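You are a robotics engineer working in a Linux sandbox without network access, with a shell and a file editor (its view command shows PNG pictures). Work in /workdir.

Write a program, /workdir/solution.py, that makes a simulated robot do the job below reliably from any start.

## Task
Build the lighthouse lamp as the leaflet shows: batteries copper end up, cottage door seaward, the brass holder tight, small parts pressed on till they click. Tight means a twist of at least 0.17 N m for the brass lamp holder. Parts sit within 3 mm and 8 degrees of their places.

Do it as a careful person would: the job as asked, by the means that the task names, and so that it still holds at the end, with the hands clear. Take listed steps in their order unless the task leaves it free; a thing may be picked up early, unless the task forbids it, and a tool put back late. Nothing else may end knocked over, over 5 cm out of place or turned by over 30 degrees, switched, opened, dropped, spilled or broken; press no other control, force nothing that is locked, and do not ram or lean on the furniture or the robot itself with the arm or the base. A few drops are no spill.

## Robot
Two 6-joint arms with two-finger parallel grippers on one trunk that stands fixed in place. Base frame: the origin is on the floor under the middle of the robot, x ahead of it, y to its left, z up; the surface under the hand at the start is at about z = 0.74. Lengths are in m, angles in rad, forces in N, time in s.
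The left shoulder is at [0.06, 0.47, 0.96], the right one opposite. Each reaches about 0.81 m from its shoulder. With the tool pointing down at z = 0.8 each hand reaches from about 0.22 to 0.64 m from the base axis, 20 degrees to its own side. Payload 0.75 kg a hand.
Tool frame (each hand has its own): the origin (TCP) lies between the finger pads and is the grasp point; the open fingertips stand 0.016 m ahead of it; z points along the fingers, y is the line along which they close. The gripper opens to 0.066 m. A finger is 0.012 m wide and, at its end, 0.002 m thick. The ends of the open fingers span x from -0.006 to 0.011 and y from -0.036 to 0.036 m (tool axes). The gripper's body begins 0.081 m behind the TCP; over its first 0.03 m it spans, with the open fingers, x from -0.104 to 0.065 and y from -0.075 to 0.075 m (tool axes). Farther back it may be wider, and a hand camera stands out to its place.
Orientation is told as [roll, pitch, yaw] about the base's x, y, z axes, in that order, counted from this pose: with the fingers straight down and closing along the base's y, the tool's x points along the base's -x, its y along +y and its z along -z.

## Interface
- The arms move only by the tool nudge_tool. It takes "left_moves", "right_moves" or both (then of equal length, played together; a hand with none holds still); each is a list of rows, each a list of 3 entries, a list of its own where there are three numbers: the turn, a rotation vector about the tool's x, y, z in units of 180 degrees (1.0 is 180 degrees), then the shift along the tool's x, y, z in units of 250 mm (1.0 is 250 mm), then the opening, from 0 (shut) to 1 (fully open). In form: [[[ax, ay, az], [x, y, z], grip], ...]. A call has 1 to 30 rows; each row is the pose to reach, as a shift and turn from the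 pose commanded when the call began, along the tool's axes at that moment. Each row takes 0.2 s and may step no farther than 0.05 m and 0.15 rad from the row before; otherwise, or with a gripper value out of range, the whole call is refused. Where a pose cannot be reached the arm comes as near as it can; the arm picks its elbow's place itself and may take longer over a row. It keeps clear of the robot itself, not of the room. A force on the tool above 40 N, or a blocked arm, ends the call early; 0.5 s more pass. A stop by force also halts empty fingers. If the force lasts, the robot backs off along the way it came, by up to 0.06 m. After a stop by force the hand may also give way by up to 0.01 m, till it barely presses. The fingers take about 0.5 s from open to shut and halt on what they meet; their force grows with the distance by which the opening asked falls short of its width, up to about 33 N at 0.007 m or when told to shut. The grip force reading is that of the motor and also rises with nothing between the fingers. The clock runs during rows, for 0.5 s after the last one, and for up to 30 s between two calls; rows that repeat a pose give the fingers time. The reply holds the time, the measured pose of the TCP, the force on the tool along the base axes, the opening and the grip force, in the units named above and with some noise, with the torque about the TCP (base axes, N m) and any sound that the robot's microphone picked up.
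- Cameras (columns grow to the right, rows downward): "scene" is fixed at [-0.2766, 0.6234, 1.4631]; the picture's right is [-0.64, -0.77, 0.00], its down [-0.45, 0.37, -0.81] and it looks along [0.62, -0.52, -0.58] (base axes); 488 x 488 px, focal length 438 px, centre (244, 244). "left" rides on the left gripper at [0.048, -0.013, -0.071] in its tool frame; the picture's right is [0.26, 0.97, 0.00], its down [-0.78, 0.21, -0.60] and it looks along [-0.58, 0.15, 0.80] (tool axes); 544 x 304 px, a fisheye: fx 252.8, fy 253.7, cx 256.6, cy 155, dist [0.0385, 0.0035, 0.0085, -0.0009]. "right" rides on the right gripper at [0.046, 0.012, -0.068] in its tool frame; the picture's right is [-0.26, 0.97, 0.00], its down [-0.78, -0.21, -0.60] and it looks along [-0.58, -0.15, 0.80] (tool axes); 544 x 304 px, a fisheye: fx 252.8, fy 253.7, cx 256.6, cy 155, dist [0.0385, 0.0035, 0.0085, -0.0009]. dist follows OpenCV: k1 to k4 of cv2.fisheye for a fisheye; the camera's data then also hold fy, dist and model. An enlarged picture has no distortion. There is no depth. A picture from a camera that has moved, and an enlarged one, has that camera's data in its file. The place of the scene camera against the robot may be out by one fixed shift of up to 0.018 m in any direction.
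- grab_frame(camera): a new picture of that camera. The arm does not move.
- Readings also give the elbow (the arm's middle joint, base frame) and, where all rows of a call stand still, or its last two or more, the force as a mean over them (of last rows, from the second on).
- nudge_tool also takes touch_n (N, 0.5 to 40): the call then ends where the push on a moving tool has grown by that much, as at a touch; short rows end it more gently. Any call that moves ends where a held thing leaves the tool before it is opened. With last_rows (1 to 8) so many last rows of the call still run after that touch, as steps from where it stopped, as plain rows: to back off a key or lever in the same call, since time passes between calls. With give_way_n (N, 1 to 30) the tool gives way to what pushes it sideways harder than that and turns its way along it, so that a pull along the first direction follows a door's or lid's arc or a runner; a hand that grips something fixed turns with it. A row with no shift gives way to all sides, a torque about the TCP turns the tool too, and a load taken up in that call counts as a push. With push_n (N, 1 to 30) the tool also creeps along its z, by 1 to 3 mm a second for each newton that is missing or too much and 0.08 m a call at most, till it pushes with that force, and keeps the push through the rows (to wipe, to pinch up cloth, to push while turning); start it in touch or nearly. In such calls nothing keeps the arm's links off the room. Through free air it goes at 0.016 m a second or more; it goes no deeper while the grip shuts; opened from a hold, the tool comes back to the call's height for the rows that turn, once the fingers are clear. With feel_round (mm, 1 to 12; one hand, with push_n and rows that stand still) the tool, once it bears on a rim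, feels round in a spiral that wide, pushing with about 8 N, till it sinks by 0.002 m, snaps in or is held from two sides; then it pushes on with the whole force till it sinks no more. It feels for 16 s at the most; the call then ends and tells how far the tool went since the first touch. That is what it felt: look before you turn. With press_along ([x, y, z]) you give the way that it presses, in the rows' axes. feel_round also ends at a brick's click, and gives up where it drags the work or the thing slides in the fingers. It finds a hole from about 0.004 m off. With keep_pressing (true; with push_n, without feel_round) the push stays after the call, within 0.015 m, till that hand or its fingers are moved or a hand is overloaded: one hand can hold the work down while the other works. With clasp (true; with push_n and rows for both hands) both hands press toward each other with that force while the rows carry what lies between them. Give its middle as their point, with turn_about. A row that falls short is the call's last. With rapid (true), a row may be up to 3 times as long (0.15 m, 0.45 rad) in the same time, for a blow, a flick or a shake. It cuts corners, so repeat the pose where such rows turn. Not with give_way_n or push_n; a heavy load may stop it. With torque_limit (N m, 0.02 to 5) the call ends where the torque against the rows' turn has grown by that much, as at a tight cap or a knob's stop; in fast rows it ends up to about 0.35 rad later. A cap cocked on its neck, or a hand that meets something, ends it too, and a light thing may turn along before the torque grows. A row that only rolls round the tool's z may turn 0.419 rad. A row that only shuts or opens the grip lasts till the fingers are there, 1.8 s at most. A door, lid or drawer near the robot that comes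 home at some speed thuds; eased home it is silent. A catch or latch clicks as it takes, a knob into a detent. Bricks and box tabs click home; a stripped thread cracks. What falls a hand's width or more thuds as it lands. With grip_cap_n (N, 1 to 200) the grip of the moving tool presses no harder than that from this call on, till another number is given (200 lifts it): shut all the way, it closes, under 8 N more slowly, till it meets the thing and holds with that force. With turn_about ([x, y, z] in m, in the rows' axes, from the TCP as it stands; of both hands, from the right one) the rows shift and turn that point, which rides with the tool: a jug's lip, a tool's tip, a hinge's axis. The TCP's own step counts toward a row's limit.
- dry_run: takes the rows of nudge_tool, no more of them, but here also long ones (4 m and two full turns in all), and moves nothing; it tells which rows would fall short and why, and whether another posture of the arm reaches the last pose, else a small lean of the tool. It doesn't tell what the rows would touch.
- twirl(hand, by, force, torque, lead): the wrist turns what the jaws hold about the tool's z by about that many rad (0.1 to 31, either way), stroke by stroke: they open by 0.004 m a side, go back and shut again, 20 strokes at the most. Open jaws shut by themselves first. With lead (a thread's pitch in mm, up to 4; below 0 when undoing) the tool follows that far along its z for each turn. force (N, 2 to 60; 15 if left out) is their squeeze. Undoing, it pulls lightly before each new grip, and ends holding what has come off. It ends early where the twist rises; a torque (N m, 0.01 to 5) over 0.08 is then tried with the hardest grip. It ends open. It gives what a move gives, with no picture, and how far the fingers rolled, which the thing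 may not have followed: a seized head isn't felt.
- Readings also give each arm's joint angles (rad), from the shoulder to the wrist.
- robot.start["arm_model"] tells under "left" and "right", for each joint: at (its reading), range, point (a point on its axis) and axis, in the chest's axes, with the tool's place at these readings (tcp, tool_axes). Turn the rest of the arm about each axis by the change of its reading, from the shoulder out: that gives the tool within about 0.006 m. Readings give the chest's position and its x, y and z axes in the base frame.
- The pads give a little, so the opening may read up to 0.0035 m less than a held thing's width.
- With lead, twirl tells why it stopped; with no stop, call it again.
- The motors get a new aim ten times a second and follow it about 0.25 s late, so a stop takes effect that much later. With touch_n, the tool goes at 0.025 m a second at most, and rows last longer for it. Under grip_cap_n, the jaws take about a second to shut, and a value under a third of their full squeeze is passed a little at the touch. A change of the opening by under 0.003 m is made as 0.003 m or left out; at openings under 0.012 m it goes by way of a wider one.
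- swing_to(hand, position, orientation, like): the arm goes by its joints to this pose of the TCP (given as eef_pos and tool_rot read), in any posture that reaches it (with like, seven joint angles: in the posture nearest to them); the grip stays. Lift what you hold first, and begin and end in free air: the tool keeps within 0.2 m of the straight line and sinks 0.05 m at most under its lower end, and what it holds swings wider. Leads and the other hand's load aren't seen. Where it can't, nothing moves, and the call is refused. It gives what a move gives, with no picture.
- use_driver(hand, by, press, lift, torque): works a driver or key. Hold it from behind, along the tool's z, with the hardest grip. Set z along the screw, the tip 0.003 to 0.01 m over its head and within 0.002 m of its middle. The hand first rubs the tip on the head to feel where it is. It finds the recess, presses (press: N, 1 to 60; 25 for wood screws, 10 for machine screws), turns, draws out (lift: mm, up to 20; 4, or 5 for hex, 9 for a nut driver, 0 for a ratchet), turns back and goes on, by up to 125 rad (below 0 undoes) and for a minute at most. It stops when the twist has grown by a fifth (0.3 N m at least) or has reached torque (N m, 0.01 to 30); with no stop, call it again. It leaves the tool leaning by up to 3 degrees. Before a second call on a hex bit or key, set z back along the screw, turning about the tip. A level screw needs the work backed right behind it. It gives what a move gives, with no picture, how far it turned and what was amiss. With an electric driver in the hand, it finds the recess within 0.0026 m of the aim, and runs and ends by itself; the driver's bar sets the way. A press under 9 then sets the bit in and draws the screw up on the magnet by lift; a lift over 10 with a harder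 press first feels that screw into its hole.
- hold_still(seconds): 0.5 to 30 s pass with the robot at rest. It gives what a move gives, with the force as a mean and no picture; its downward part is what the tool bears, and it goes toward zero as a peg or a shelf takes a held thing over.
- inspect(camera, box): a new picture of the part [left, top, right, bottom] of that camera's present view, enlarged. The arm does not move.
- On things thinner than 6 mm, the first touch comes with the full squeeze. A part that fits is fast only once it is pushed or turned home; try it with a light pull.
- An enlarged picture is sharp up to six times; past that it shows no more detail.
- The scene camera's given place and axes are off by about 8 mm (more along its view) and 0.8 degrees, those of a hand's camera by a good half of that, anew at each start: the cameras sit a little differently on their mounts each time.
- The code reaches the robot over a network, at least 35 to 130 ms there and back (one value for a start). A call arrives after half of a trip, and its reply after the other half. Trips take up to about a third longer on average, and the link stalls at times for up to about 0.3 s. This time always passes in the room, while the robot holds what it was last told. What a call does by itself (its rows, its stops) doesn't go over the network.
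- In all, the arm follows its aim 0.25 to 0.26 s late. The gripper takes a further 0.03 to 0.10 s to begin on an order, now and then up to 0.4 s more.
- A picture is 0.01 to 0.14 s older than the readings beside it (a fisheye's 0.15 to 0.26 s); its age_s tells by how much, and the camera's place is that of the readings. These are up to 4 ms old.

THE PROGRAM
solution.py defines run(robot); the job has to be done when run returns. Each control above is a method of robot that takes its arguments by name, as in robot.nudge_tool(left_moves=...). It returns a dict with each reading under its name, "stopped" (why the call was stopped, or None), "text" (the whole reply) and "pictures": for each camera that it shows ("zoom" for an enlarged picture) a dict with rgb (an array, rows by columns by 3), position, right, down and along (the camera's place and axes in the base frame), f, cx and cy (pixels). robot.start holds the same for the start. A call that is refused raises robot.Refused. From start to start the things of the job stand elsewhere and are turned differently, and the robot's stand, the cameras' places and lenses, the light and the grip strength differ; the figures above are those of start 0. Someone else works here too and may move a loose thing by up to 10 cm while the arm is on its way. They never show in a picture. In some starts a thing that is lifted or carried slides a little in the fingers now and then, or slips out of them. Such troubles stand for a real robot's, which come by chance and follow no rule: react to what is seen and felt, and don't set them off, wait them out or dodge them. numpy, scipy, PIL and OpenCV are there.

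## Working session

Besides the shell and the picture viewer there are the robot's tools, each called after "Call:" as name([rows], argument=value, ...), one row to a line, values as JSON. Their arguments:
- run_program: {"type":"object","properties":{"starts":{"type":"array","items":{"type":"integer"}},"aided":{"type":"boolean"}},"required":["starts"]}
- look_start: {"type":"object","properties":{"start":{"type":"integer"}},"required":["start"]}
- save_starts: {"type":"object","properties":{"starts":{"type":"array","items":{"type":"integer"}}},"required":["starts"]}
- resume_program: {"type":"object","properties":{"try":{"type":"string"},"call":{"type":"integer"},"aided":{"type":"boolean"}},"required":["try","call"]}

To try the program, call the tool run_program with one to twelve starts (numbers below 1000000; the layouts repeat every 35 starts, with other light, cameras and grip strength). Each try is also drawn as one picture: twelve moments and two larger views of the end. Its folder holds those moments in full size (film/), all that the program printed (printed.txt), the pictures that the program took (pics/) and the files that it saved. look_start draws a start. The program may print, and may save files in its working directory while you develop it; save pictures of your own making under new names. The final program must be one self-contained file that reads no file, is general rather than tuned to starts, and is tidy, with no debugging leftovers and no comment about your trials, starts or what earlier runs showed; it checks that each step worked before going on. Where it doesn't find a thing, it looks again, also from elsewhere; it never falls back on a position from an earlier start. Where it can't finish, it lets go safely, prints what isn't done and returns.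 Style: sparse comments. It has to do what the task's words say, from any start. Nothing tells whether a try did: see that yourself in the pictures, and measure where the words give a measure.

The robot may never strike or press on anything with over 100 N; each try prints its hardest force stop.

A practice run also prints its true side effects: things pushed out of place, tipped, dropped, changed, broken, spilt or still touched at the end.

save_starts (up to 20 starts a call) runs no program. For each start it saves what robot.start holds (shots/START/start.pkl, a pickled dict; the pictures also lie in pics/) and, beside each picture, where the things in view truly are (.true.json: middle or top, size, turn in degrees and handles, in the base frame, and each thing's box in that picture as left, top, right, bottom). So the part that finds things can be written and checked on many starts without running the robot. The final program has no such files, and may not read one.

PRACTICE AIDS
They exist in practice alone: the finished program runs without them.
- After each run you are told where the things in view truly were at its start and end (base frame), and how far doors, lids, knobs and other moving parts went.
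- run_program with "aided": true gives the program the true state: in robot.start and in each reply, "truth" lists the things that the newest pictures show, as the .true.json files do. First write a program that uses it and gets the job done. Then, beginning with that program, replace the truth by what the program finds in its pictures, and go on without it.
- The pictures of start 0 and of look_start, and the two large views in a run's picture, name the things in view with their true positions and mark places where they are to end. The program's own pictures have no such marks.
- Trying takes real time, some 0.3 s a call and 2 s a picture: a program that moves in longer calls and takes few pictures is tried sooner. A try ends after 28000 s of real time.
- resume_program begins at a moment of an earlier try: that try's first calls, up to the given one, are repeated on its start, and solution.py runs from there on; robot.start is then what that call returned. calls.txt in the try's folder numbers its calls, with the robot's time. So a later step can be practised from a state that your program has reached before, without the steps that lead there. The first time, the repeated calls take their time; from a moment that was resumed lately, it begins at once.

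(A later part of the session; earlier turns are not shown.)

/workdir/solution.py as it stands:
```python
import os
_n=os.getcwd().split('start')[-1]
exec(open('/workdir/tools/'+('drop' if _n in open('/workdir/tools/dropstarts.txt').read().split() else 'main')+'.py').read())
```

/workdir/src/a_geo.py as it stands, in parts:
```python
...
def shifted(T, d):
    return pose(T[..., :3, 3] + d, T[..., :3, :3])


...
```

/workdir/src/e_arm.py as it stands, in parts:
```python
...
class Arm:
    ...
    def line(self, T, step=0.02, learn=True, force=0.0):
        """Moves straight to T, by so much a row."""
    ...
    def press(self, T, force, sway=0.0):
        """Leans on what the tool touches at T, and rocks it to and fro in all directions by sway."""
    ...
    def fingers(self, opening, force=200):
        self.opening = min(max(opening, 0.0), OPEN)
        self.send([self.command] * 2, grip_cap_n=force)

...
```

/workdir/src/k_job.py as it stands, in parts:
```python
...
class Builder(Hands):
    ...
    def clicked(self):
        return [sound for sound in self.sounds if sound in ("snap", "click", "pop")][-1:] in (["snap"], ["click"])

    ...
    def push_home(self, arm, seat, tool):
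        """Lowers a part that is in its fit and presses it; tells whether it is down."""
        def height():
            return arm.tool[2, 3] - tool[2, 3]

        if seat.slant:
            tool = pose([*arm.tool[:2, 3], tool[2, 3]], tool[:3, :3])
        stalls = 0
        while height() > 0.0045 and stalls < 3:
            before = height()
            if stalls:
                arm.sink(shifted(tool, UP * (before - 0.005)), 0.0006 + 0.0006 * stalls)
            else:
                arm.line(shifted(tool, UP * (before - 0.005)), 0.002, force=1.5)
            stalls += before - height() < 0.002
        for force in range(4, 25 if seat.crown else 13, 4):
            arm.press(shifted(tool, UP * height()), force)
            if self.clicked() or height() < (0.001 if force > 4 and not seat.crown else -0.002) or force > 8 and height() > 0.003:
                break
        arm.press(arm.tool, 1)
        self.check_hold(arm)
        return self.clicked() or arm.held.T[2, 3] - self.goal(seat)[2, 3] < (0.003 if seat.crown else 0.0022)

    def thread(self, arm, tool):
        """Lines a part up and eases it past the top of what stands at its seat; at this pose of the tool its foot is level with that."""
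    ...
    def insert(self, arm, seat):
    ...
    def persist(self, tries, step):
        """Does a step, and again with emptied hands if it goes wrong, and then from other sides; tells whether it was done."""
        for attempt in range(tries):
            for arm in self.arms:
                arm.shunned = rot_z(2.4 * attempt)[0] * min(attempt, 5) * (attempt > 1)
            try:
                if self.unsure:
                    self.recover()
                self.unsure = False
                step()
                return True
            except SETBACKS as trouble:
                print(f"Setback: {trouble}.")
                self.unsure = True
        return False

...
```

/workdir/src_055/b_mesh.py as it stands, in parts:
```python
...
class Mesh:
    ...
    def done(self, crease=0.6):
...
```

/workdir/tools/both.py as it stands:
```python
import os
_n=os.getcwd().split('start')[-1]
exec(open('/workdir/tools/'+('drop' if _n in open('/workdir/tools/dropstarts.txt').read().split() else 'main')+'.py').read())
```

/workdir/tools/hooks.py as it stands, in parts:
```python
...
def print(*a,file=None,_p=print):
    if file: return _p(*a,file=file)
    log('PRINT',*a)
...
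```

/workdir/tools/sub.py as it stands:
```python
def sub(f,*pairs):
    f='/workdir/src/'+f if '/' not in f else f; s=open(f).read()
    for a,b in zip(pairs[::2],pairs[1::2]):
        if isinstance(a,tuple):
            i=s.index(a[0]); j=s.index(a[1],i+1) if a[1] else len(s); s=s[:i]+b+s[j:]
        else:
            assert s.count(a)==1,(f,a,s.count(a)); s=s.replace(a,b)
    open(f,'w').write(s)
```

```bash
cd /workdir; for s in 75 77 78 79 80 81 82 83 84; do echo "== $s  twist: $(grep TWIST runs/061_start$s/log.txt | tail -1 | cut -c1-60)"; grep -h "PRINT\|END\|      settle \|heard: pop\|heard: thud\|crack" runs/061_start$s/log.txt | cut -c1-130 | head -20; done; cmp solution.py tools/both.py
```

```text
== 75  twist: 776   TWIST [0.31 0.3 ] w 22.0 32.8 []
169 PRINT Setback: the right arm was held up.
243 PRINT Setback: the buoy has moved.
927 END [] 2382 s real 137 s cpu 363 MB
== 77  twist: 808   TWIST [0.31 0.69] w 22.0 31.9 []
216 PRINT Setback: the buoy has moved.
521 PRINT Setback: the ring 43 is not where it was.
597 PRINT Setback: the gallery is not seen in its place.
986 END [] 2794 s real 160 s cpu 384 MB
== 78  twist: 966   TWIST [0.26 0.84] w 22.2 24.5 []
229 PRINT Setback: the buoy has moved.
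433 PRINT Setback: the chimney has slipped out.
445 PRINT Setback: the chimney is not where it was.
548       settle [-0.1, -1.2, -1.6] [2.0, 0.0, 3.0] tips 0.9
1090 END [] 2776 s real 158 s cpu 391 MB
== 79  twist: 743   TWIST [0.34 0.3 ] w 22.1 29.1 []
886 PRINT Setback: the left arm was held up.
891 END [] 2490 s real 143 s cpu 652 MB
== 80  twist: 815   TWIST [0.29 0.3 ] w 22.6 28.9 []
214 PRINT Setback: the buoy has moved.
341 PRINT Setback: the right arm was held up.
380 PRINT Setback: the chimney is not where it was.
929 END [] 2427 s real 135 s cpu 384 MB
== 81  twist: 765   TWIST [0.29 3.14] w 22.1 26.5 []
214 PRINT Setback: the buoy has moved.
479 PRINT Setback: the left arm was held up.
907 END [] 2512 s real 145 s cpu 380 MB
== 82  twist: 736   TWIST [0.29 0.39] w 22.1 32.1 []
541 PRINT Setback: the gallery is not seen in its place.
850       settle [2.2, -1.6, -1.1] [1.0, -0.0, 6.0] tips -0.9
896 END [] 2495 s real 139 s cpu 381 MB
== 83  twist: 732   TWIST [0.25 2.97] w 22.1 32.6 []
862 END [] 2399 s real 133 s cpu 382 MB
== 84  twist: 733   TWIST [0.28 3.09] w 22.3 24.8 []
741 PRINT Setback: the bulb is not where it was.
834       settle [-0.9, 0.0, -1.4] [1.0, 0.0, 5.0] tips -0.7
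835       settle [-0.9, 0.2, -1.4] [-6.0, 3.0, 5.0] tips -0.6
862 END [] 2428 s real 127 s cpu 373 MB
```

```bash
cd /workdir && p(){ echo "== $1"; awk -v a=$2 -v b=$3 '$1>=a && $1<=b' runs/061_start$1/log.txt | cut -c1-175; }; p 79 870 892; p 75 160 172; p 80 335 343; p 81 474 481; p 78 425 447; p 75 236 248; p 77 208 220; p 80 206 218
```

```text
== 79
870     press 20 z 241.7 err [0.9, 0.3, -0.1] [-0.4, 0.1, -0.0] [2.0, -1.0, 25.0] w 12.9
871     press 24 z 241.6 err [0.9, 0.4, -0.0] [-0.5, 0.3, 0.1] [3.0, -1.0, 28.0] w 12.9
872     press 1 z 241.6 err [-0.2, -0.2, 0.6] [-0.0, -0.0, 0.0] [-2.0, 0.0, 4.0] w 12.9
873   hold 0.91 112 w 12.9 [-0.6, 0.2, 0.9] [0.1, -3.1, 0.0] at [-0.2, -1.2, 12.8] lean 68
873   HOME True 1.6 []
876   SEATED finial 0.92 [-0.2, -0.5, 1.1] [2.2, -2.8, 0.0] []
876   OVER left [ 0.    0.09 -1.  ]
879   SEATED finial 0.98 [-0.3, -0.1, 1.8] [0.3, -0.1, 0.0] []
881     settled after 0 [0.4, 0.4, 0.5]
883     press 8 0.0 z 262.7 err [-0.1, 0.7, -1.2] [0.0, 0.1, -0.1] [-1.0, 1.0, 8.0] w 6.8
884    REPLY nudge_tool None heard: snap
884     press 14 1.4 z 261.5 err [0.2, 0.7, -2.5] [0.5, 0.4, -0.2] [-2.0, 0.0, 16.0] w 8.2
885     press 1 z 259.0 err [0.4, -0.3, 1.6] [-0.0, -0.1, 0.0] [-3.0, 3.0, 2.0] w 6.8
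886    REPLY nudge_tool stopped in row 3 (left hand): the held thing left the tool; the commanded pose is now the measured one stopped in row 3 (left hand): the held thing lef
886   TROUBLE in line : the left arm was held up
886   TROUBLE in advance : the left arm was held up
886 PRINT Setback: the left arm was held up.
889   base 0.92 136 [0.5, 0.4, 0.0] [0.1, 0.1, -0.0]
890 CHECKPOINT 19 finial t 1603.2
891 END [] 2490 s real 143 s cpu 652 MB
== 75
161   SEATED battery 0.9 [-1.2, -0.8, -0.4] [-1.4, 2.3, -0.0] []
162 CHECKPOINT 1 battery t 313.2
162 PLAN battery [631.0, -31.0, 765.0] 0 right lean 38 halt None 0.1s
164   refit battery 0.94 [-0.9, 2.1, -0.9] [-0.6, 1.2, -0.0] up [-0.02 -0.    1.  ]
169    REPLY nudge_tool None right hand out of reach, approached as far as the arm can: row 1 (row 1: joint 2 at its end (1 is at the shoulder); short by 0.003 m and 0.0 rad)
169   TROUBLE in line : the right arm was held up
169   TROUBLE in settle : the right arm was held up
169   TROUBLE in advance : the right arm was held up
169 PRINT Setback: the right arm was held up.
== 80
336   refit roof 0.92 [0.9, -0.1, -1.1] [0.1, 0.1, 0.0] up [-0.  0.  1.]
338     settled after 0 [0.1, 0.5, -0.3]
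341    REPLY nudge_tool stopped in row 7 (right hand): the held thing left the tool; the commanded pose is now the measured one stopped in row 7 (right hand): the held thing l
341   TROUBLE in line : the right arm was held up
341   TROUBLE in advance : the right arm was held up
341 PRINT Setback: the right arm was held up.
== 81
474     settled after 0 [0.9, 0.1, -0.1]
477     line z 52.8 err [-1.1, -1.0, -0.5] [-0.3, 0.1, -0.0] [3.0, -0.0, -2.0]
478   hold 0.98 614 w 47.1 [1.4, 0.8, 0.3] [-0.1, 0.2, -0.2] at [5.2, 0.8, 12.5] lean 23
479    REPLY nudge_tool stopped in row 8 (left hand): the held thing left the tool; the commanded pose is now the measured one stopped in row 8 (left hand): the held thing lef
479   TROUBLE in advance : the left arm was held up
479 PRINT Setback: the left arm was held up.
== 78
425     line z 127.3 err [1.1, 0.2, 1.6] [0.2, -0.3, -0.1] [-0.0, -0.0, 1.0]
426     sink z 121.8 err [0.4, -0.6, -0.9] [0.0, 0.8, -0.4] [-1.0, -1.0, 5.0]
426   ENTER 1 True [-0.0, -0.9, 2.7] [0.0, 0.8, -0.4] [-1.0, -1.0, 5.0]
427     press 4 z 120.8 err [0.5, -1.0, -0.1] [-0.1, 0.4, -0.1] [-1.0, -1.0, 8.0] w 13.4
428     press 8 z 120.7 err [0.6, -0.9, 0.1] [-0.1, 0.2, -0.2] [1.0, 0.0, 11.0] w 13.4
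429     press 12 z 120.8 err [0.5, -1.1, -0.4] [-0.5, -0.2, -0.0] [-1.0, -1.0, 15.0] w 13.4
430     press 16 z 120.4 err [0.5, -1.1, -0.2] [-0.5, -0.5, 0.3] [2.0, 0.0, 19.0] w 13.4
431    REPLY nudge_tool stopped in row 5 (right hand): the held thing left the tool; the commanded pose is now the measured one stopped in row 5 (right hand): the held thing l
431     press 20 z 120.2 err [1.7, -1.8, 0.1] [-0.5, -1.3, 0.3] [1.0, 0.0, 22.0] w 4.2
432     press 24 z 120.3 err [0.6, -2.3, -0.6] [-0.8, -0.7, 0.3] [2.0, 1.0, 29.0] w 4.2
433     press 1 z 119.7 err [-0.5, 0.1, 0.3] [0.0, 0.2, 0.1] [1.0, 0.0, 6.0] w 4.2
433   TROUBLE in check_hold : the chimney has slipped out
433   TROUBLE in push_home : the chimney has slipped out
433   TROUBLE in advance : the chimney has slipped out
433 PRINT Setback: the chimney has slipped out.
439   base 0.88 394 [0.0, -0.1, 0.0] [-0.2, -0.2, -0.2]
441   SEATED chimney 0.21 [2.5, -1.4, -1.2] [-0.7, -0.3, 0.0] []
443   SEATED chimney 0.33 [-0.9, -0.3, -1.1] [-0.5, 2.8, -0.0] []
443 PLAN chimney [491.0, -46.0, 854.0] 21 right lean -14 halt None 0.1s
445   TROUBLE in confirm : the chimney is not where it was
445   TROUBLE in advance : the chimney is not where it was
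445 PRINT Setback: the chimney is not where it was.
447   base 0.9 353 [0.1, 0.1, -0.7] [-0.1, -0.1, 0.3]
== 75
236     press 1 z 61.7 err [-0.0, 0.1, -0.1] [0.0, 0.0, 0.0] [-0.0, -0.0, 3.0] w 12.5
237   hold 0.71 236 w 12.5 [-0.1, 0.0, -0.1] [0.8, -2.0, -0.5] at [4.2, -0.5, 5.2] lean 15
237   HOME True -0.0 []
240   SEATED battery 0.82 [-0.2, 1.1, -0.2] [1.1, -0.4, -0.0] []
241 CHECKPOINT 3 battery t 429.4
241 PLAN buoy [446.0, -155.0, 750.0] 90 right lean -15 halt ([412.0, -549.0], 26) 3.7s
243   refit buoy 0.98 [1.9, 1.1, 3.6] [-0.8, 20.1, -0.9] up [-0.94 -0.   -0.35]
243   TROUBLE in advance : the buoy has moved
243 PRINT Setback: the buoy has moved.
245   base 0.83 650 [-0.1, -0.1, -0.1] [0.0, -0.0, 0.1]
247   SEATED battery 0.87 [0.4, -0.5, 0.8] [0.3, -1.3, -0.0] []
247 PLAN buoy [447.0, -154.0, 748.0] 110 right lean 2 halt ([367.0, -266.0], 110) 2.0s
== 77
208     press 8 z 59.5 err [-0.1, 0.2, -0.1] [-0.1, -0.2, 0.0] [-1.0, -0.0, 8.0] w 12.5
209     press 1 z 59.4 err [-0.1, -0.1, 0.1] [0.0, 0.0, 0.0] [-0.0, -0.0, 3.0] w 12.5
210   hold 0.87 266 w 12.5 [-0.1, 0.0, -0.1] [0.8, -2.8, -0.4] at [3.3, 0.7, 4.4] lean 23
210   HOME True -0.5 []
213   SEATED battery 0.9 [0.3, 1.4, -0.7] [1.4, -0.7, -0.0] []
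214 CHECKPOINT 3 battery t 402.5
214 PLAN buoy [341.0, -169.0, 748.0] 110 right lean -5 halt ([406.0, -470.0], 110) 2.2s
216   refit buoy 0.98 [-8.1, 11.4, 0.5] [-5.8, -4.3, 19.4] up [-0.93  0.12 -0.35]
216   TROUBLE in advance : the buoy has moved
216 PRINT Setback: the buoy has moved.
218   base 0.97 759 [1.0, 0.3, -0.1] [0.0, -0.0, -0.0]
220   SEATED battery 0.94 [-0.3, 0.9, -0.9] [1.2, -0.6, -0.0] []
220 PLAN buoy [335.0, -162.0, 748.0] 110 right lean -13 halt ([406.0, -470.0], 110) 2.2s
== 80
206     press 1 z 60.9 err [-0.1, -0.1, 0.2] [-0.1, 0.1, -0.0] [-1.0, -0.0, 0.0] w 12.7
207   hold 0.76 177 w 12.7 [-0.6, 0.0, 0.7] [-0.7, 1.3, 0.8] at [3.6, -0.1, 6.9] lean 8
207   HOME True -1.4 []
210   SEATED battery 0.9 [-1.3, -3.9, -0.8] [-1.4, 0.0, 0.0] []
211 CHECKPOINT 3 battery t 380.1
211 PLAN buoy [507.0, 49.0, 750.0] 91 left lean -23 halt ([448.0, 419.0], 26) 2.7s
214   refit buoy 0.99 [-2.5, 1.4, 3.5] [-19.7, -0.8, -6.5] up [-0.94 -0.02 -0.35]
214   TROUBLE in advance : the buoy has moved
214 PRINT Setback: the buoy has moved.
216   base 0.92 584 [-0.3, -1.1, -0.1] [0.1, -0.0, -0.2]
218   SEATED battery 0.93 [1.7, -1.3, -0.8] [-0.4, -1.3, -0.0] []
218 PLAN buoy [506.0, 49.0, 748.0] 110 left lean -35 halt ([451.0, 418.0], 26) 3.5s
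```

```bash
cd /workdir && python3 - <<'E'
import sys; sys.path.insert(0,'tools')
from sub import sub
sub('k_job.py','''            arm.press(shifted(tool, UP * height()), force)
            if self.clicked() or height() < (0.001 if force > 4 and not seat.crown else -0.002) or force > 8 and height() > 0.003:
                break
''','''            if not arm.press(shifted(tool, UP * height()), force) or self.clicked():
                break
            if height() < (0.001 if force > 4 and not seat.crown else -0.002) or force > 8 and height() > 0.003:
                break
''','''        arm.press(arm.tool, 1)
        arm.line(shifted(tool, UP * 0.025), 0.008, learn=False)
''','''        arm.press(arm.tool, 1)
        if opening:
            arm.fingers(opening + 0.007)
        arm.line(shifted(tool, UP * 0.025), 0.008, learn=False)
''','''"""Does a step, and again with emptied hands if it goes wrong, and then from other sides; tells whether it was done."""''',
'''"""Does a step. If it goes wrong, it is tried again with emptied hands, and then from other sides. Tells whether it was done."""''')
E
python3 tools/build.py solution.py && cp solution.py /tmp/solution_062.py && cp -r src src_062 && python3 -c "
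import ast;ast.parse(open('/workdir/solution.py').read())"; grep -n "open(\|pickle\|/workdir\|truth" solution.py; grep -c "#" solution.py
```

```text
2030 lines, longest 157
14
```

Call:
run_program(starts=[85,86,87,88,89,90,91,92,93])

```text
start 85: the program ran to its end; ended at 1545 s after 844 calls; force stops 0; side effects: none; picture: runs/062_start85/film.png
truly, at the start (base frame, m): tower ring middle [0.444, 0.36, 0.754], turned -1.0 degrees; tower ring middle [0.237, 0.065, 0.754], turned 87.0 degrees; tower ring middle [0.303, 0.292, 0.754], turned -6.0 degrees; tower ring middle [0.217, 0.307, 0.754], turned -81.0 degrees; tower ring middle [0.491, 0.159, 0.754], turned 155.0 degrees; night light battery middle [0.269, -0.181, 0.765], turned -94.0 degrees; night light battery middle [0.382, -0.244, 0.765], turned 177.0 degrees; night light battery middle [0.488, 0.087, 0.765], turned 66.0 degrees; lighthouse gallery middle [0.326, 0.492, 0.749], turned -177.0 degrees; lantern glass middle [0.45, 0.522, 0.767], turned 174.0 degrees; lantern dome middle [0.22, 0.164, 0.759], turned 171.0 degrees; toy cottage middle [0.625, -0.221, 0.769], turned 173.0 degrees; cottage roof middle [0.294, -0.417, 0.758], turned 145.0 degrees; brass lamp holder middle [0.433, 0.275, 0.751], turned -77.0 degrees; night light bulb middle [0.495, -0.326, 0.748], turned -53.0 degrees; brass finial middle [0.257, -0.022, 0.747], turned 44.0 degrees
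truly, at the end (base frame, m): tower ring middle [0.378, 0.104, 0.782], turned -1.0 degrees; tower ring middle [0.378, 0.103, 0.804], turned 111.0 degrees; tower ring middle [0.378, 0.103, 0.826], turned 163.0 degrees; tower ring middle [0.378, 0.103, 0.848], turned 143.0 degrees; tower ring middle [0.378, 0.104, 0.87], turned 116.0 degrees; night light battery middle [0.383, -0.02, 0.787], turned -174.0 degrees; night light battery middle [0.383, 0.025, 0.787], turned 53.0 degrees; lighthouse gallery middle [0.378, 0.104, 0.887], turned 4.0 degrees; lantern glass middle [0.377, 0.104, 0.917], turned -128.0 degrees; lantern dome middle [0.376, 0.104, 0.956], turned 1.0 degrees; toy cottage middle [0.383, 0.002, 0.791], turned -90.0 degrees; cottage roof middle [0.383, 0.001, 0.832], turned 90.0 degrees; brass lamp holder middle [0.378, 0.104, 0.901], turned -49.0 degrees; night light bulb middle [0.378, 0.104, 0.919], turned -63.0 degrees; brass finial middle [0.376, 0.104, 0.977], turned -8.0 degrees; toy buoy middle [0.314, 0.06, 0.777], turned -129.0 degrees
Setback: the buoy has moved.
The lamp is built.

start 86: the program ran to its end; ended at 1589 s after 867 calls; force stops 0; side effects: none; picture: runs/062_start86/film.png
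truly, at the start (base frame, m): tower ring middle [0.291, 0.145, 0.754], turned -168.0 degrees; tower ring middle [0.265, 0.325, 0.754], turned 73.0 degrees; tower ring middle [0.713, 0.324, 0.754], turned 71.0 degrees; tower ring middle [0.367, 0.293, 0.754], turned -125.0 degrees; tower ring middle [0.529, 0.494, 0.754], turned -82.0 degrees; night light battery middle [0.499, -0.301, 0.765], turned -178.0 degrees; night light battery middle [0.436, -0.09, 0.765], turned -160.0 degrees; night light battery middle [0.63, -0.122, 0.765], turned 26.0 degrees; lighthouse gallery middle [0.621, 0.255, 0.749], turned -169.0 degrees; lantern glass middle [0.447, 0.328, 0.767], turned -167.0 degrees; lantern dome middle [0.341, 0.437, 0.759], turned -98.0 degrees; toy cottage middle [0.363, -0.348, 0.769], turned -79.0 degrees; cottage roof middle [0.427, -0.2, 0.758], turned 22.0 degrees; brass lamp holder middle [0.515, -0.094, 0.751], turned -34.0 degrees; night light bulb middle [0.572, -0.107, 0.748], turned -31.0 degrees; brass finial middle [0.331, 0.052, 0.747], turned -173.0 degrees
truly, at the end (base frame, m): tower ring middle [0.481, 0.108, 0.782], turned -123.0 degrees; tower ring middle [0.481, 0.107, 0.804], turned 125.0 degrees; tower ring middle [0.482, 0.106, 0.826], turned 124.0 degrees; tower ring middle [0.482, 0.107, 0.848], turned 23.0 degrees; night light battery middle [0.48, -0.016, 0.787], turned 114.0 degrees; night light battery middle [0.483, 0.028, 0.787], turned 143.0 degrees; lighthouse gallery middle [0.482, 0.108, 0.887], turned -180.0 degrees; lantern glass middle [0.482, 0.108, 0.917], turned -68.0 degrees; lantern dome middle [0.483, 0.108, 0.956], turned 1.0 degrees; toy cottage middle [0.481, 0.006, 0.791], turned -93.0 degrees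; cottage roof middle [0.482, 0.005, 0.832], turned 87.0 degrees; brass lamp holder middle [0.481, 0.108, 0.901], turned -77.0 degrees; brass finial middle [0.483, 0.108, 0.977], turned 61.0 degrees; toy buoy middle [0.415, 0.068, 0.777], turned -78.0 degrees; chimney pot middle [0.482, 0.005, 0.853], turned -108.0 degrees; toy boat middle [0.415, 0.006, 0.773], turned -93.0 degrees
Setback: the left arm was held up.
Setback: the ring 47 is not where it was.
Setback: the finial is not seen in its place.
The lamp is built.

start 87: the program ran to its end; ended at 1605 s after 885 calls; force stops 0; side effects: none; picture: runs/062_start87/film.png
truly, at the start (base frame, m): tower ring middle [0.518, 0.129, 0.754], turned -146.0 degrees; tower ring middle [0.381, 0.132, 0.754], turned 5.0 degrees; tower ring middle [0.401, 0.388, 0.754], turned -27.0 degrees; tower ring middle [0.547, 0.012, 0.754], turned -42.0 degrees; tower ring middle [0.242, 0.252, 0.754], turned -141.0 degrees; night light battery middle [0.449, -0.301, 0.765], turned -174.0 degrees; night light battery middle [0.362, -0.363, 0.765], turned 20.0 degrees; night light battery middle [0.215, -0.428, 0.765], turned 2.0 degrees; lighthouse gallery middle [0.504, 0.43, 0.749], turned 76.0 degrees; lantern glass middle [0.402, 0.283, 0.767], turned -140.0 degrees; lantern dome middle [0.241, 0.139, 0.759], turned 175.0 degrees; toy cottage middle [0.351, -0.276, 0.769], turned -35.0 degrees; cottage roof middle [0.351, -0.492, 0.758], turned -167.0 degrees; brass lamp holder middle [0.494, -0.191, 0.751], turned 6.0 degrees; night light bulb middle [0.567, -0.139, 0.748], turned -96.0 degrees; brass finial middle [0.271, -0.342, 0.747], turned -63.0 degrees
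truly, at the end (base frame, m): tower ring middle [0.429, 0.009, 0.782], turned -150.0 degrees; tower ring middle [0.428, 0.01, 0.804], turned 25.0 degrees; tower ring middle [0.428, 0.01, 0.826], turned 83.0 degrees; tower ring middle [0.427, 0.01, 0.848], turned 55.0 degrees; tower ring middle [0.427, 0.009, 0.87], turned -25.0 degrees; lighthouse gallery middle [0.428, 0.009, 0.887], turned 155.0 degrees; lantern glass middle [0.428, 0.009, 0.917], turned 102.0 degrees; lantern dome middle [0.427, 0.009, 0.956], turned -58.0 degrees; toy cottage middle [0.436, -0.092, 0.791], turned -89.0 degrees; cottage roof middle [0.435, -0.091, 0.832], turned 91.0 degrees; brass lamp holder middle [0.429, 0.009, 0.901], turned -60.0 degrees; night light bulb middle [0.429, 0.009, 0.919], turned 178.0 degrees; brass finial middle [0.427, 0.009, 0.977], turned -160.0 degrees; toy buoy middle [0.365, -0.035, 0.777], turned 92.0 degrees; chimney pot middle [0.435, -0.091, 0.853], turned -56.0 degrees; toy boat middle [0.369, -0.097, 0.773], turned 91.0 degrees
Setback: the ring 59 has moved.
The lamp is built.

start 88: the program ran to its end; ended at 1514 s after 847 calls; force stops 0; side effects: none; picture: runs/062_start88/film.png
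truly, at the start (base frame, m): tower ring middle [0.54, 0.206, 0.754], turned 114.0 degrees; tower ring middle [0.354, 0.215, 0.754], turned -84.0 degrees; tower ring middle [0.523, 0.462, 0.754], turned -168.0 degrees; tower ring middle [0.638, 0.044, 0.754], turned 176.0 degrees; tower ring middle [0.328, 0.417, 0.754], turned -174.0 degrees; night light battery middle [0.628, -0.146, 0.765], turned -174.0 degrees; night light battery middle [0.352, -0.179, 0.765], turned -116.0 degrees; night light battery middle [0.417, -0.396, 0.765], turned -60.0 degrees; lighthouse gallery middle [0.46, 0.294, 0.749], turned 78.0 degrees; lantern glass middle [0.28, 0.33, 0.767], turned -68.0 degrees; lantern dome middle [0.261, 0.146, 0.759], turned 169.0 degrees; toy cottage middle [0.459, -0.244, 0.769], turned -93.0 degrees; cottage roof middle [0.347, -0.347, 0.758], turned -105.0 degrees; brass lamp holder middle [0.336, 0.105, 0.751], turned 6.0 degrees; night light bulb middle [0.559, -0.378, 0.748], turned -25.0 degrees; brass finial middle [0.573, 0.117, 0.747], turned -8.0 degrees
truly, at the end (base frame, m): tower ring middle [0.479, 0.06, 0.782], turned 102.0 degrees; tower ring middle [0.479, 0.06, 0.804], turned -45.0 degrees; tower ring middle [0.479, 0.061, 0.826], turned -164.0 degrees; tower ring middle [0.479, 0.061, 0.848], turned -142.0 degrees; tower ring middle [0.479, 0.06, 0.87], turned -63.0 degrees; night light battery middle [0.484, -0.043, 0.787], turned 34.0 degrees; lighthouse gallery middle [0.479, 0.06, 0.887], turned -171.0 degrees; lantern glass middle [0.479, 0.061, 0.917], turned 53.0 degrees; lantern dome middle [0.479, 0.061, 0.956], turned -53.0 degrees; toy cottage middle [0.484, -0.043, 0.791], turned -90.0 degrees; cottage roof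 middle [0.484, -0.044, 0.832], turned 90.0 degrees; brass lamp holder middle [0.478, 0.059, 0.901], turned 137.0 degrees; night light bulb middle [0.478, 0.059, 0.919], turned 178.0 degrees; brass finial middle [0.479, 0.061, 0.977], turned 54.0 degrees; toy buoy middle [0.414, 0.015, 0.777], turned -178.0 degrees; chimney pot middle [0.484, -0.044, 0.853], turned -173.0 degrees
Setback: the finial was missed.
Setback: the buoy has moved.
Setback: the gallery is not seen in its place.
The lamp is built.

start 89: the program ran to its end; ended at 1543 s after 839 calls; force stops 0; side effects: none; picture: runs/062_start89/film.png
truly, at the start (base frame, m): tower ring middle [0.444, 0.457, 0.754], turned 33.0 degrees; tower ring middle [0.251, 0.243, 0.754], turned -122.0 degrees; tower ring middle [0.34, 0.339, 0.754], turned -29.0 degrees; tower ring middle [0.669, 0.339, 0.754], turned -76.0 degrees; tower ring middle [0.491, 0.231, 0.754], turned -91.0 degrees; night light battery middle [0.358, -0.147, 0.765], turned -173.0 degrees; night light battery middle [0.441, -0.116, 0.765], turned -28.0 degrees; night light battery middle [0.225, -0.142, 0.765], turned -141.0 degrees; lighthouse gallery middle [0.411, 0.237, 0.749], turned 69.0 degrees; lantern glass middle [0.511, 0.302, 0.767], turned 173.0 degrees; lantern dome middle [0.279, 0.427, 0.759], turned -175.0 degrees; toy cottage middle [0.573, 0.015, 0.769], turned 83.0 degrees; cottage roof middle [0.38, -0.229, 0.758], turned -6.0 degrees; brass lamp holder middle [0.595, 0.128, 0.751], turned 0.0 degrees; night light bulb middle [0.292, 0.053, 0.748], turned -60.0 degrees; brass finial middle [0.345, 0.253, 0.747], turned 49.0 degrees
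truly, at the end (base frame, m): tower ring middle [0.429, 0.107, 0.782], turned 17.0 degrees; tower ring middle [0.429, 0.108, 0.804], turned -76.0 degrees; tower ring middle [0.43, 0.108, 0.826], turned 140.0 degrees; tower ring middle [0.43, 0.108, 0.848], turned -167.0 degrees; tower ring middle [0.43, 0.108, 0.87], turned 47.0 degrees; night light battery middle [0.434, 0.004, 0.787], turned 101.0 degrees; night light battery middle [0.434, 0.026, 0.787], turned 76.0 degrees; lighthouse gallery middle [0.43, 0.107, 0.887], turned -138.0 degrees; lantern glass middle [0.43, 0.108, 0.917], turned 35.0 degrees; lantern dome middle [0.43, 0.109, 0.956], turned -74.0 degrees; toy cottage middle [0.434, 0.004, 0.791], turned -90.0 degrees; cottage roof middle [0.434, 0.003, 0.832], turned -90.0 degrees; brass lamp holder middle [0.429, 0.106, 0.901], turned 41.0 degrees; night light bulb middle [0.429, 0.106, 0.919], turned -114.0 degrees; brass finial middle [0.43, 0.109, 0.977], turned -154.0 degrees; toy buoy middle [0.365, 0.062, 0.777], turned -75.0 degrees
Setback: the buoy has moved.
Setback: the base is not where it was.
The lamp is built.

start 90: the program ran to its end; ended at 1774 s after 962 calls; force stops 0; side effects: none; picture: runs/062_start90/film.png
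truly, at the start (base frame, m): tower ring middle [0.612, 0.296, 0.754], turned 106.0 degrees; tower ring middle [0.308, 0.181, 0.754], turned 58.0 degrees; tower ring middle [0.603, 0.396, 0.754], turned 13.0 degrees; tower ring middle [0.605, 0.492, 0.754], turned 179.0 degrees; tower ring middle [0.309, 0.097, 0.754], turned 105.0 degrees; night light battery middle [0.55, -0.131, 0.765], turned 144.0 degrees; night light battery middle [0.578, -0.092, 0.765], turned 92.0 degrees; night light battery middle [0.34, -0.089, 0.765], turned -46.0 degrees; lighthouse gallery middle [0.398, 0.168, 0.749], turned -14.0 degrees; lantern glass middle [0.47, 0.452, 0.767], turned -30.0 degrees; lantern dome middle [0.468, 0.347, 0.759], turned -12.0 degrees; toy cottage middle [0.556, 0.188, 0.769], turned -120.0 degrees; cottage roof middle [0.463, -0.289, 0.758], turned 143.0 degrees; brass lamp holder middle [0.407, 0.346, 0.751], turned 84.0 degrees; night light bulb middle [0.615, -0.162, 0.748], turned -2.0 degrees; brass finial middle [0.472, 0.219, 0.747], turned -10.0 degrees
truly, at the end (base frame, m): tower ring middle [0.482, 0.057, 0.782], turned -36.0 degrees; tower ring middle [0.482, 0.057, 0.804], turned 95.0 degrees; tower ring middle [0.483, 0.058, 0.826], turned 91.0 degrees; tower ring middle [0.483, 0.058, 0.848], turned 172.0 degrees; tower ring middle [0.484, 0.058, 0.87], turned -87.0 degrees; night light battery middle [0.485, -0.067, 0.787], turned -137.0 degrees; lighthouse gallery middle [0.483, 0.057, 0.887], turned 99.0 degrees; lantern glass middle [0.483, 0.057, 0.917], turned -178.0 degrees; lantern dome middle [0.484, 0.056, 0.956], turned 76.0 degrees; toy cottage middle [0.485, -0.046, 0.791], turned -91.0 degrees; cottage roof middle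 [0.485, -0.046, 0.832], turned 89.0 degrees; brass lamp holder middle [0.482, 0.057, 0.901], turned -18.0 degrees; brass finial middle [0.484, 0.056, 0.977], turned 23.0 degrees; toy buoy middle [0.417, 0.014, 0.777], turned 113.0 degrees; chimney pot middle [0.485, -0.046, 0.853], turned -84.0 degrees; toy boat middle [0.419, -0.048, 0.773], turned -93.0 degrees
Setback: the buoy has moved.
Setback: the left arm was held up.
Setback: the left arm was held up.
Setback: the finial is not where it was.
The lamp is built.

start 91: the program ran to its end; ended at 1588 s after 854 calls; force stops 0; side effects: none; picture: runs/062_start91/film.png
truly, at the start (base frame, m): tower ring middle [0.627, 0.391, 0.754], turned 164.0 degrees; tower ring middle [0.477, 0.299, 0.754], turned 91.0 degrees; tower ring middle [0.493, 0.559, 0.754], turned 120.0 degrees; tower ring middle [0.295, 0.234, 0.754], turned 115.0 degrees; tower ring middle [0.405, 0.342, 0.754], turned -59.0 degrees; night light battery middle [0.482, -0.134, 0.765], turned 97.0 degrees; night light battery middle [0.288, -0.068, 0.765], turned -160.0 degrees; night light battery middle [0.456, -0.211, 0.765], turned 143.0 degrees; lighthouse gallery middle [0.378, 0.262, 0.749], turned 164.0 degrees; lantern glass middle [0.579, 0.581, 0.767], turned 160.0 degrees; lantern dome middle [0.264, 0.493, 0.759], turned 167.0 degrees; toy cottage middle [0.372, -0.257, 0.769], turned -174.0 degrees; cottage roof middle [0.414, -0.118, 0.758], turned 103.0 degrees; brass lamp holder middle [0.27, 0.431, 0.751], turned -36.0 degrees; night light bulb middle [0.432, -0.318, 0.748], turned 45.0 degrees; brass finial middle [0.552, 0.418, 0.747], turned -36.0 degrees
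truly, at the end (base frame, m): tower ring middle [0.474, 0.159, 0.782], turned 124.0 degrees; tower ring middle [0.473, 0.159, 0.804], turned 132.0 degrees; tower ring middle [0.472, 0.16, 0.826], turned 99.0 degrees; tower ring middle [0.472, 0.16, 0.848], turned 79.0 degrees; tower ring middle [0.473, 0.16, 0.87], turned 123.0 degrees; night light battery middle [0.481, 0.079, 0.787], turned 163.0 degrees; lighthouse gallery middle [0.473, 0.16, 0.887], turned -14.0 degrees; lantern glass middle [0.473, 0.159, 0.917], turned 112.0 degrees; lantern dome middle [0.473, 0.159, 0.956], turned 46.0 degrees; toy cottage middle [0.482, 0.057, 0.791], turned -89.0 degrees; cottage roof middle [0.481, 0.056, 0.832], turned 91.0 degrees; brass lamp holder middle [0.474, 0.159, 0.901], turned 147.0 degrees; brass finial middle [0.473, 0.159, 0.977], turned 75.0 degrees; toy buoy middle [0.411, 0.114, 0.777], turned -81.0 degrees; chimney pot middle [0.481, 0.056, 0.853], turned 175.0 degrees; toy boat middle [0.415, 0.052, 0.773], turned -89.0 degrees
Setback: the finial is not seen in its place.
The lamp is built.

start 92: the program ran to its end; ended at 1668 s after 893 calls; force stops 0; side effects: none; picture: runs/062_start92/film.png
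truly, at the start (base frame, m): tower ring middle [0.269, 0.365, 0.754], turned -75.0 degrees; tower ring middle [0.49, 0.427, 0.754], turned 72.0 degrees; tower ring middle [0.501, 0.314, 0.754], turned -22.0 degrees; tower ring middle [0.233, 0.1, 0.754], turned 108.0 degrees; tower ring middle [0.58, 0.474, 0.754], turned -94.0 degrees; night light battery middle [0.298, -0.028, 0.765], turned -62.0 degrees; night light battery middle [0.517, 0.07, 0.765], turned 147.0 degrees; night light battery middle [0.433, -0.262, 0.765], turned -58.0 degrees; lighthouse gallery middle [0.279, 0.213, 0.749], turned 25.0 degrees; lantern glass middle [0.392, 0.486, 0.767], turned 89.0 degrees; lantern dome middle [0.289, 0.54, 0.759], turned -94.0 degrees; toy cottage middle [0.696, -0.159, 0.769], turned -4.0 degrees; cottage roof middle [0.378, -0.127, 0.758], turned -142.0 degrees; brass lamp holder middle [0.576, 0.069, 0.751], turned 59.0 degrees; night light bulb middle [0.585, 0.184, 0.748], turned 90.0 degrees; brass finial middle [0.237, -0.005, 0.747], turned 155.0 degrees
truly, at the end (base frame, m): tower ring middle [0.429, 0.156, 0.782], turned -78.0 degrees; tower ring middle [0.429, 0.155, 0.804], turned 60.0 degrees; tower ring middle [0.428, 0.156, 0.826], turned -33.0 degrees; tower ring middle [0.428, 0.156, 0.848], turned -29.0 degrees; tower ring middle [0.429, 0.156, 0.87], turned -47.0 degrees; night light battery middle [0.434, 0.055, 0.787], turned -109.0 degrees; night light battery middle [0.435, 0.077, 0.787], turned -147.0 degrees; night light battery middle [0.434, 0.032, 0.787], turned 107.0 degrees; lighthouse gallery middle [0.429, 0.156, 0.887], turned -136.0 degrees; lantern glass middle [0.428, 0.157, 0.917], turned -73.0 degrees; lantern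 dome middle [0.429, 0.157, 0.956], turned 75.0 degrees; toy cottage middle [0.434, 0.054, 0.791], turned -91.0 degrees; cottage roof middle [0.434, 0.053, 0.832], turned -91.0 degrees; brass lamp holder middle [0.43, 0.156, 0.901], turned 138.0 degrees; brass finial middle [0.429, 0.157, 0.977], turned 146.0 degrees; toy buoy middle [0.365, 0.113, 0.777], turned -88.0 degrees
Setback: the buoy has moved.
Setback: the boat has moved.
The lamp is built.

start 93: the program ran to its end; ended at 1703 s after 971 calls; force stops 0; side effects: none; picture: runs/062_start93/film.png
truly, at the start (base frame, m): tower ring middle [0.551, 0.093, 0.754], turned -162.0 degrees; tower ring middle [0.458, 0.218, 0.754], turned 111.0 degrees; tower ring middle [0.343, 0.17, 0.754], turned -1.0 degrees; tower ring middle [0.573, -0.137, 0.754], turned -65.0 degrees; tower ring middle [0.249, -0.024, 0.754], turned 105.0 degrees; night light battery middle [0.543, -0.06, 0.765], turned 171.0 degrees; night light battery middle [0.263, -0.164, 0.765], turned -170.0 degrees; night light battery middle [0.287, -0.108, 0.765], turned -100.0 degrees; lighthouse gallery middle [0.228, 0.074, 0.749], turned 169.0 degrees; lantern glass middle [0.525, 0.418, 0.767], turned -55.0 degrees; lantern dome middle [0.458, 0.122, 0.759], turned 78.0 degrees; toy cottage middle [0.388, -0.274, 0.769], turned -178.0 degrees; cottage roof middle [0.28, -0.422, 0.758], turned 69.0 degrees; brass lamp holder middle [0.31, 0.078, 0.751], turned -14.0 degrees; night light bulb middle [0.461, -0.258, 0.748], turned 167.0 degrees; toy buoy middle [0.391, 0.103, 0.748], turned 133.0 degrees
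truly, at the end (base frame, m): tower ring middle [0.427, 0.008, 0.782], turned -173.0 degrees; tower ring middle [0.427, 0.008, 0.804], turned 120.0 degrees; tower ring middle [0.426, 0.008, 0.826], turned -142.0 degrees; tower ring middle [0.426, 0.008, 0.848], turned -39.0 degrees; tower ring middle [0.426, 0.009, 0.87], turned -16.0 degrees; night light battery middle [0.436, -0.116, 0.787], turned -77.0 degrees; night light battery middle [0.435, -0.094, 0.787], turned 8.0 degrees; lighthouse gallery middle [0.427, 0.009, 0.887], turned -63.0 degrees; lantern glass middle [0.426, 0.009, 0.917], turned 172.0 degrees; lantern dome middle [0.425, 0.009, 0.956], turned -58.0 degrees; toy cottage middle [0.435, -0.093, 0.791], turned -89.0 degrees; cottage roof middle [0.434, -0.093, 0.832], turned -89.0 degrees; brass lamp holder middle [0.428, 0.008, 0.901], turned 113.0 degrees; night light bulb middle [0.428, 0.008, 0.919], turned -76.0 degrees; brass finial middle [0.425, 0.009, 0.977], turned -161.0 degrees; toy buoy middle [0.365, -0.037, 0.777], turned 97.0 degrees
Setback: the buoy has moved.
Setback: the dome is not where it was.
Setback: the finial cannot be brought to its place.
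The lamp is built.
```

View /workdir/runs/062_start86/film.png

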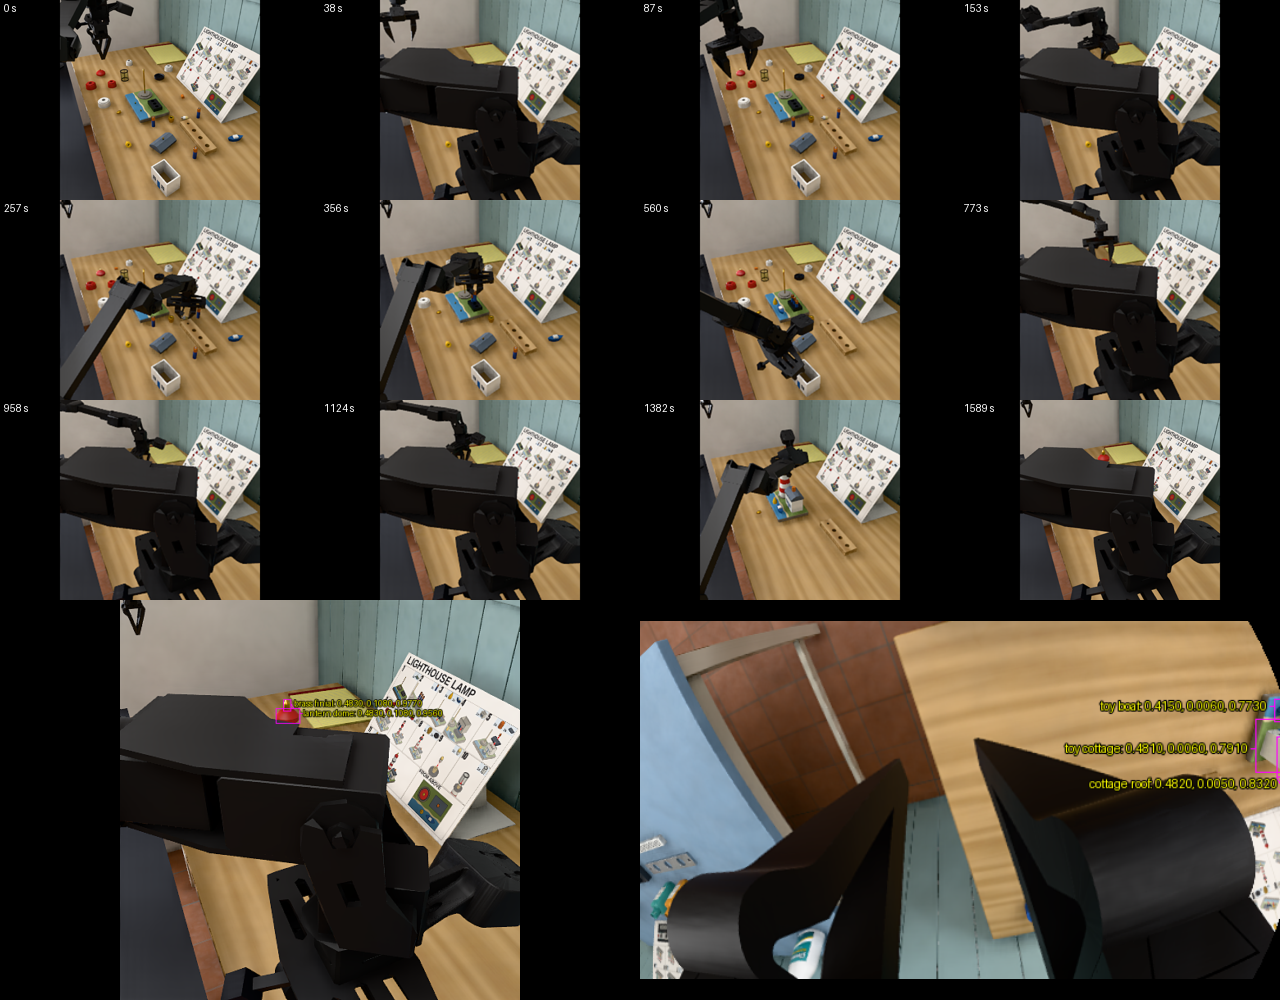

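View /workdir/runs/062_start89/film.png

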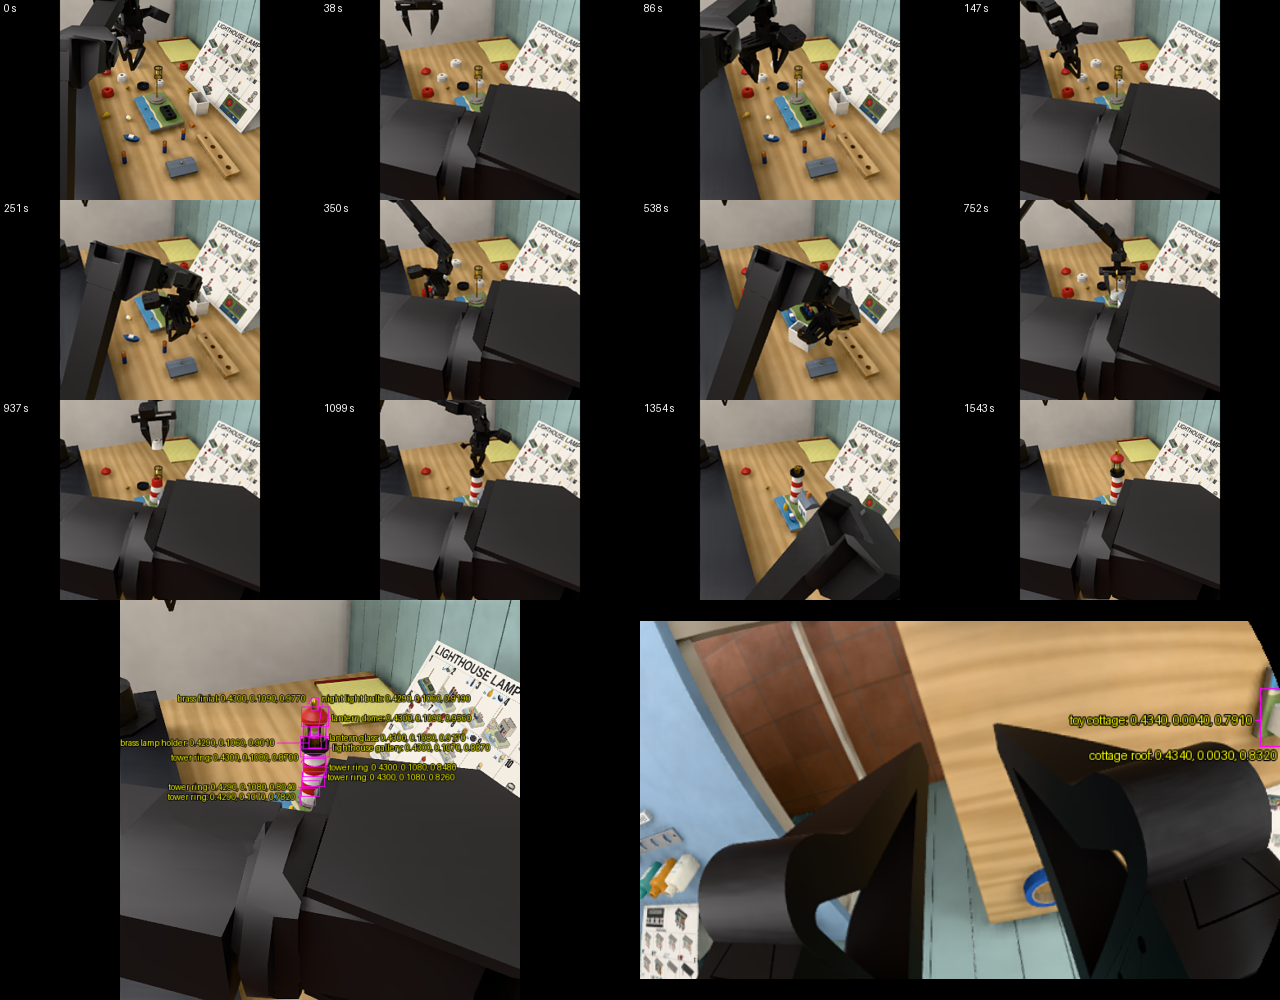

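```bash
cd /workdir && cmp solution.py /tmp/solution_062.py && tail -4 runs/061_start84/log.txt && tail -3 runs/061_start84/calls.txt && python3 -c "
from PIL import Image; print(Image.open('runs/062_start86/film/'+sorted(__import__('os').listdir('runs/062_start86/film'))[-1]).size)"
```

```text
855   HOME True -1.0 ['snap']
858   SEATED finial 0.87 [0.0, 0.2, -0.9] [0.2, -0.3, 0.0] ['snap']
859 CHECKPOINT 19 finial t 1587.5
862 END [] 2428 s real 127 s cpu 373 MB
860 1588.7 s nudge_tool
861 1590.8 s nudge_tool
862 1595.8 s nudge_tool
(640, 400)
```

```bash
cd /workdir && cmp solution.py /tmp/solution_062.py && echo same && wc -l solution.py && ls runs | tail -12
```

```text
same
2030 solution.py
061_start82
061_start83
061_start84
062_start85
062_start86
062_start87
062_start88
062_start89
062_start90
062_start91
062_start92
062_start93
```

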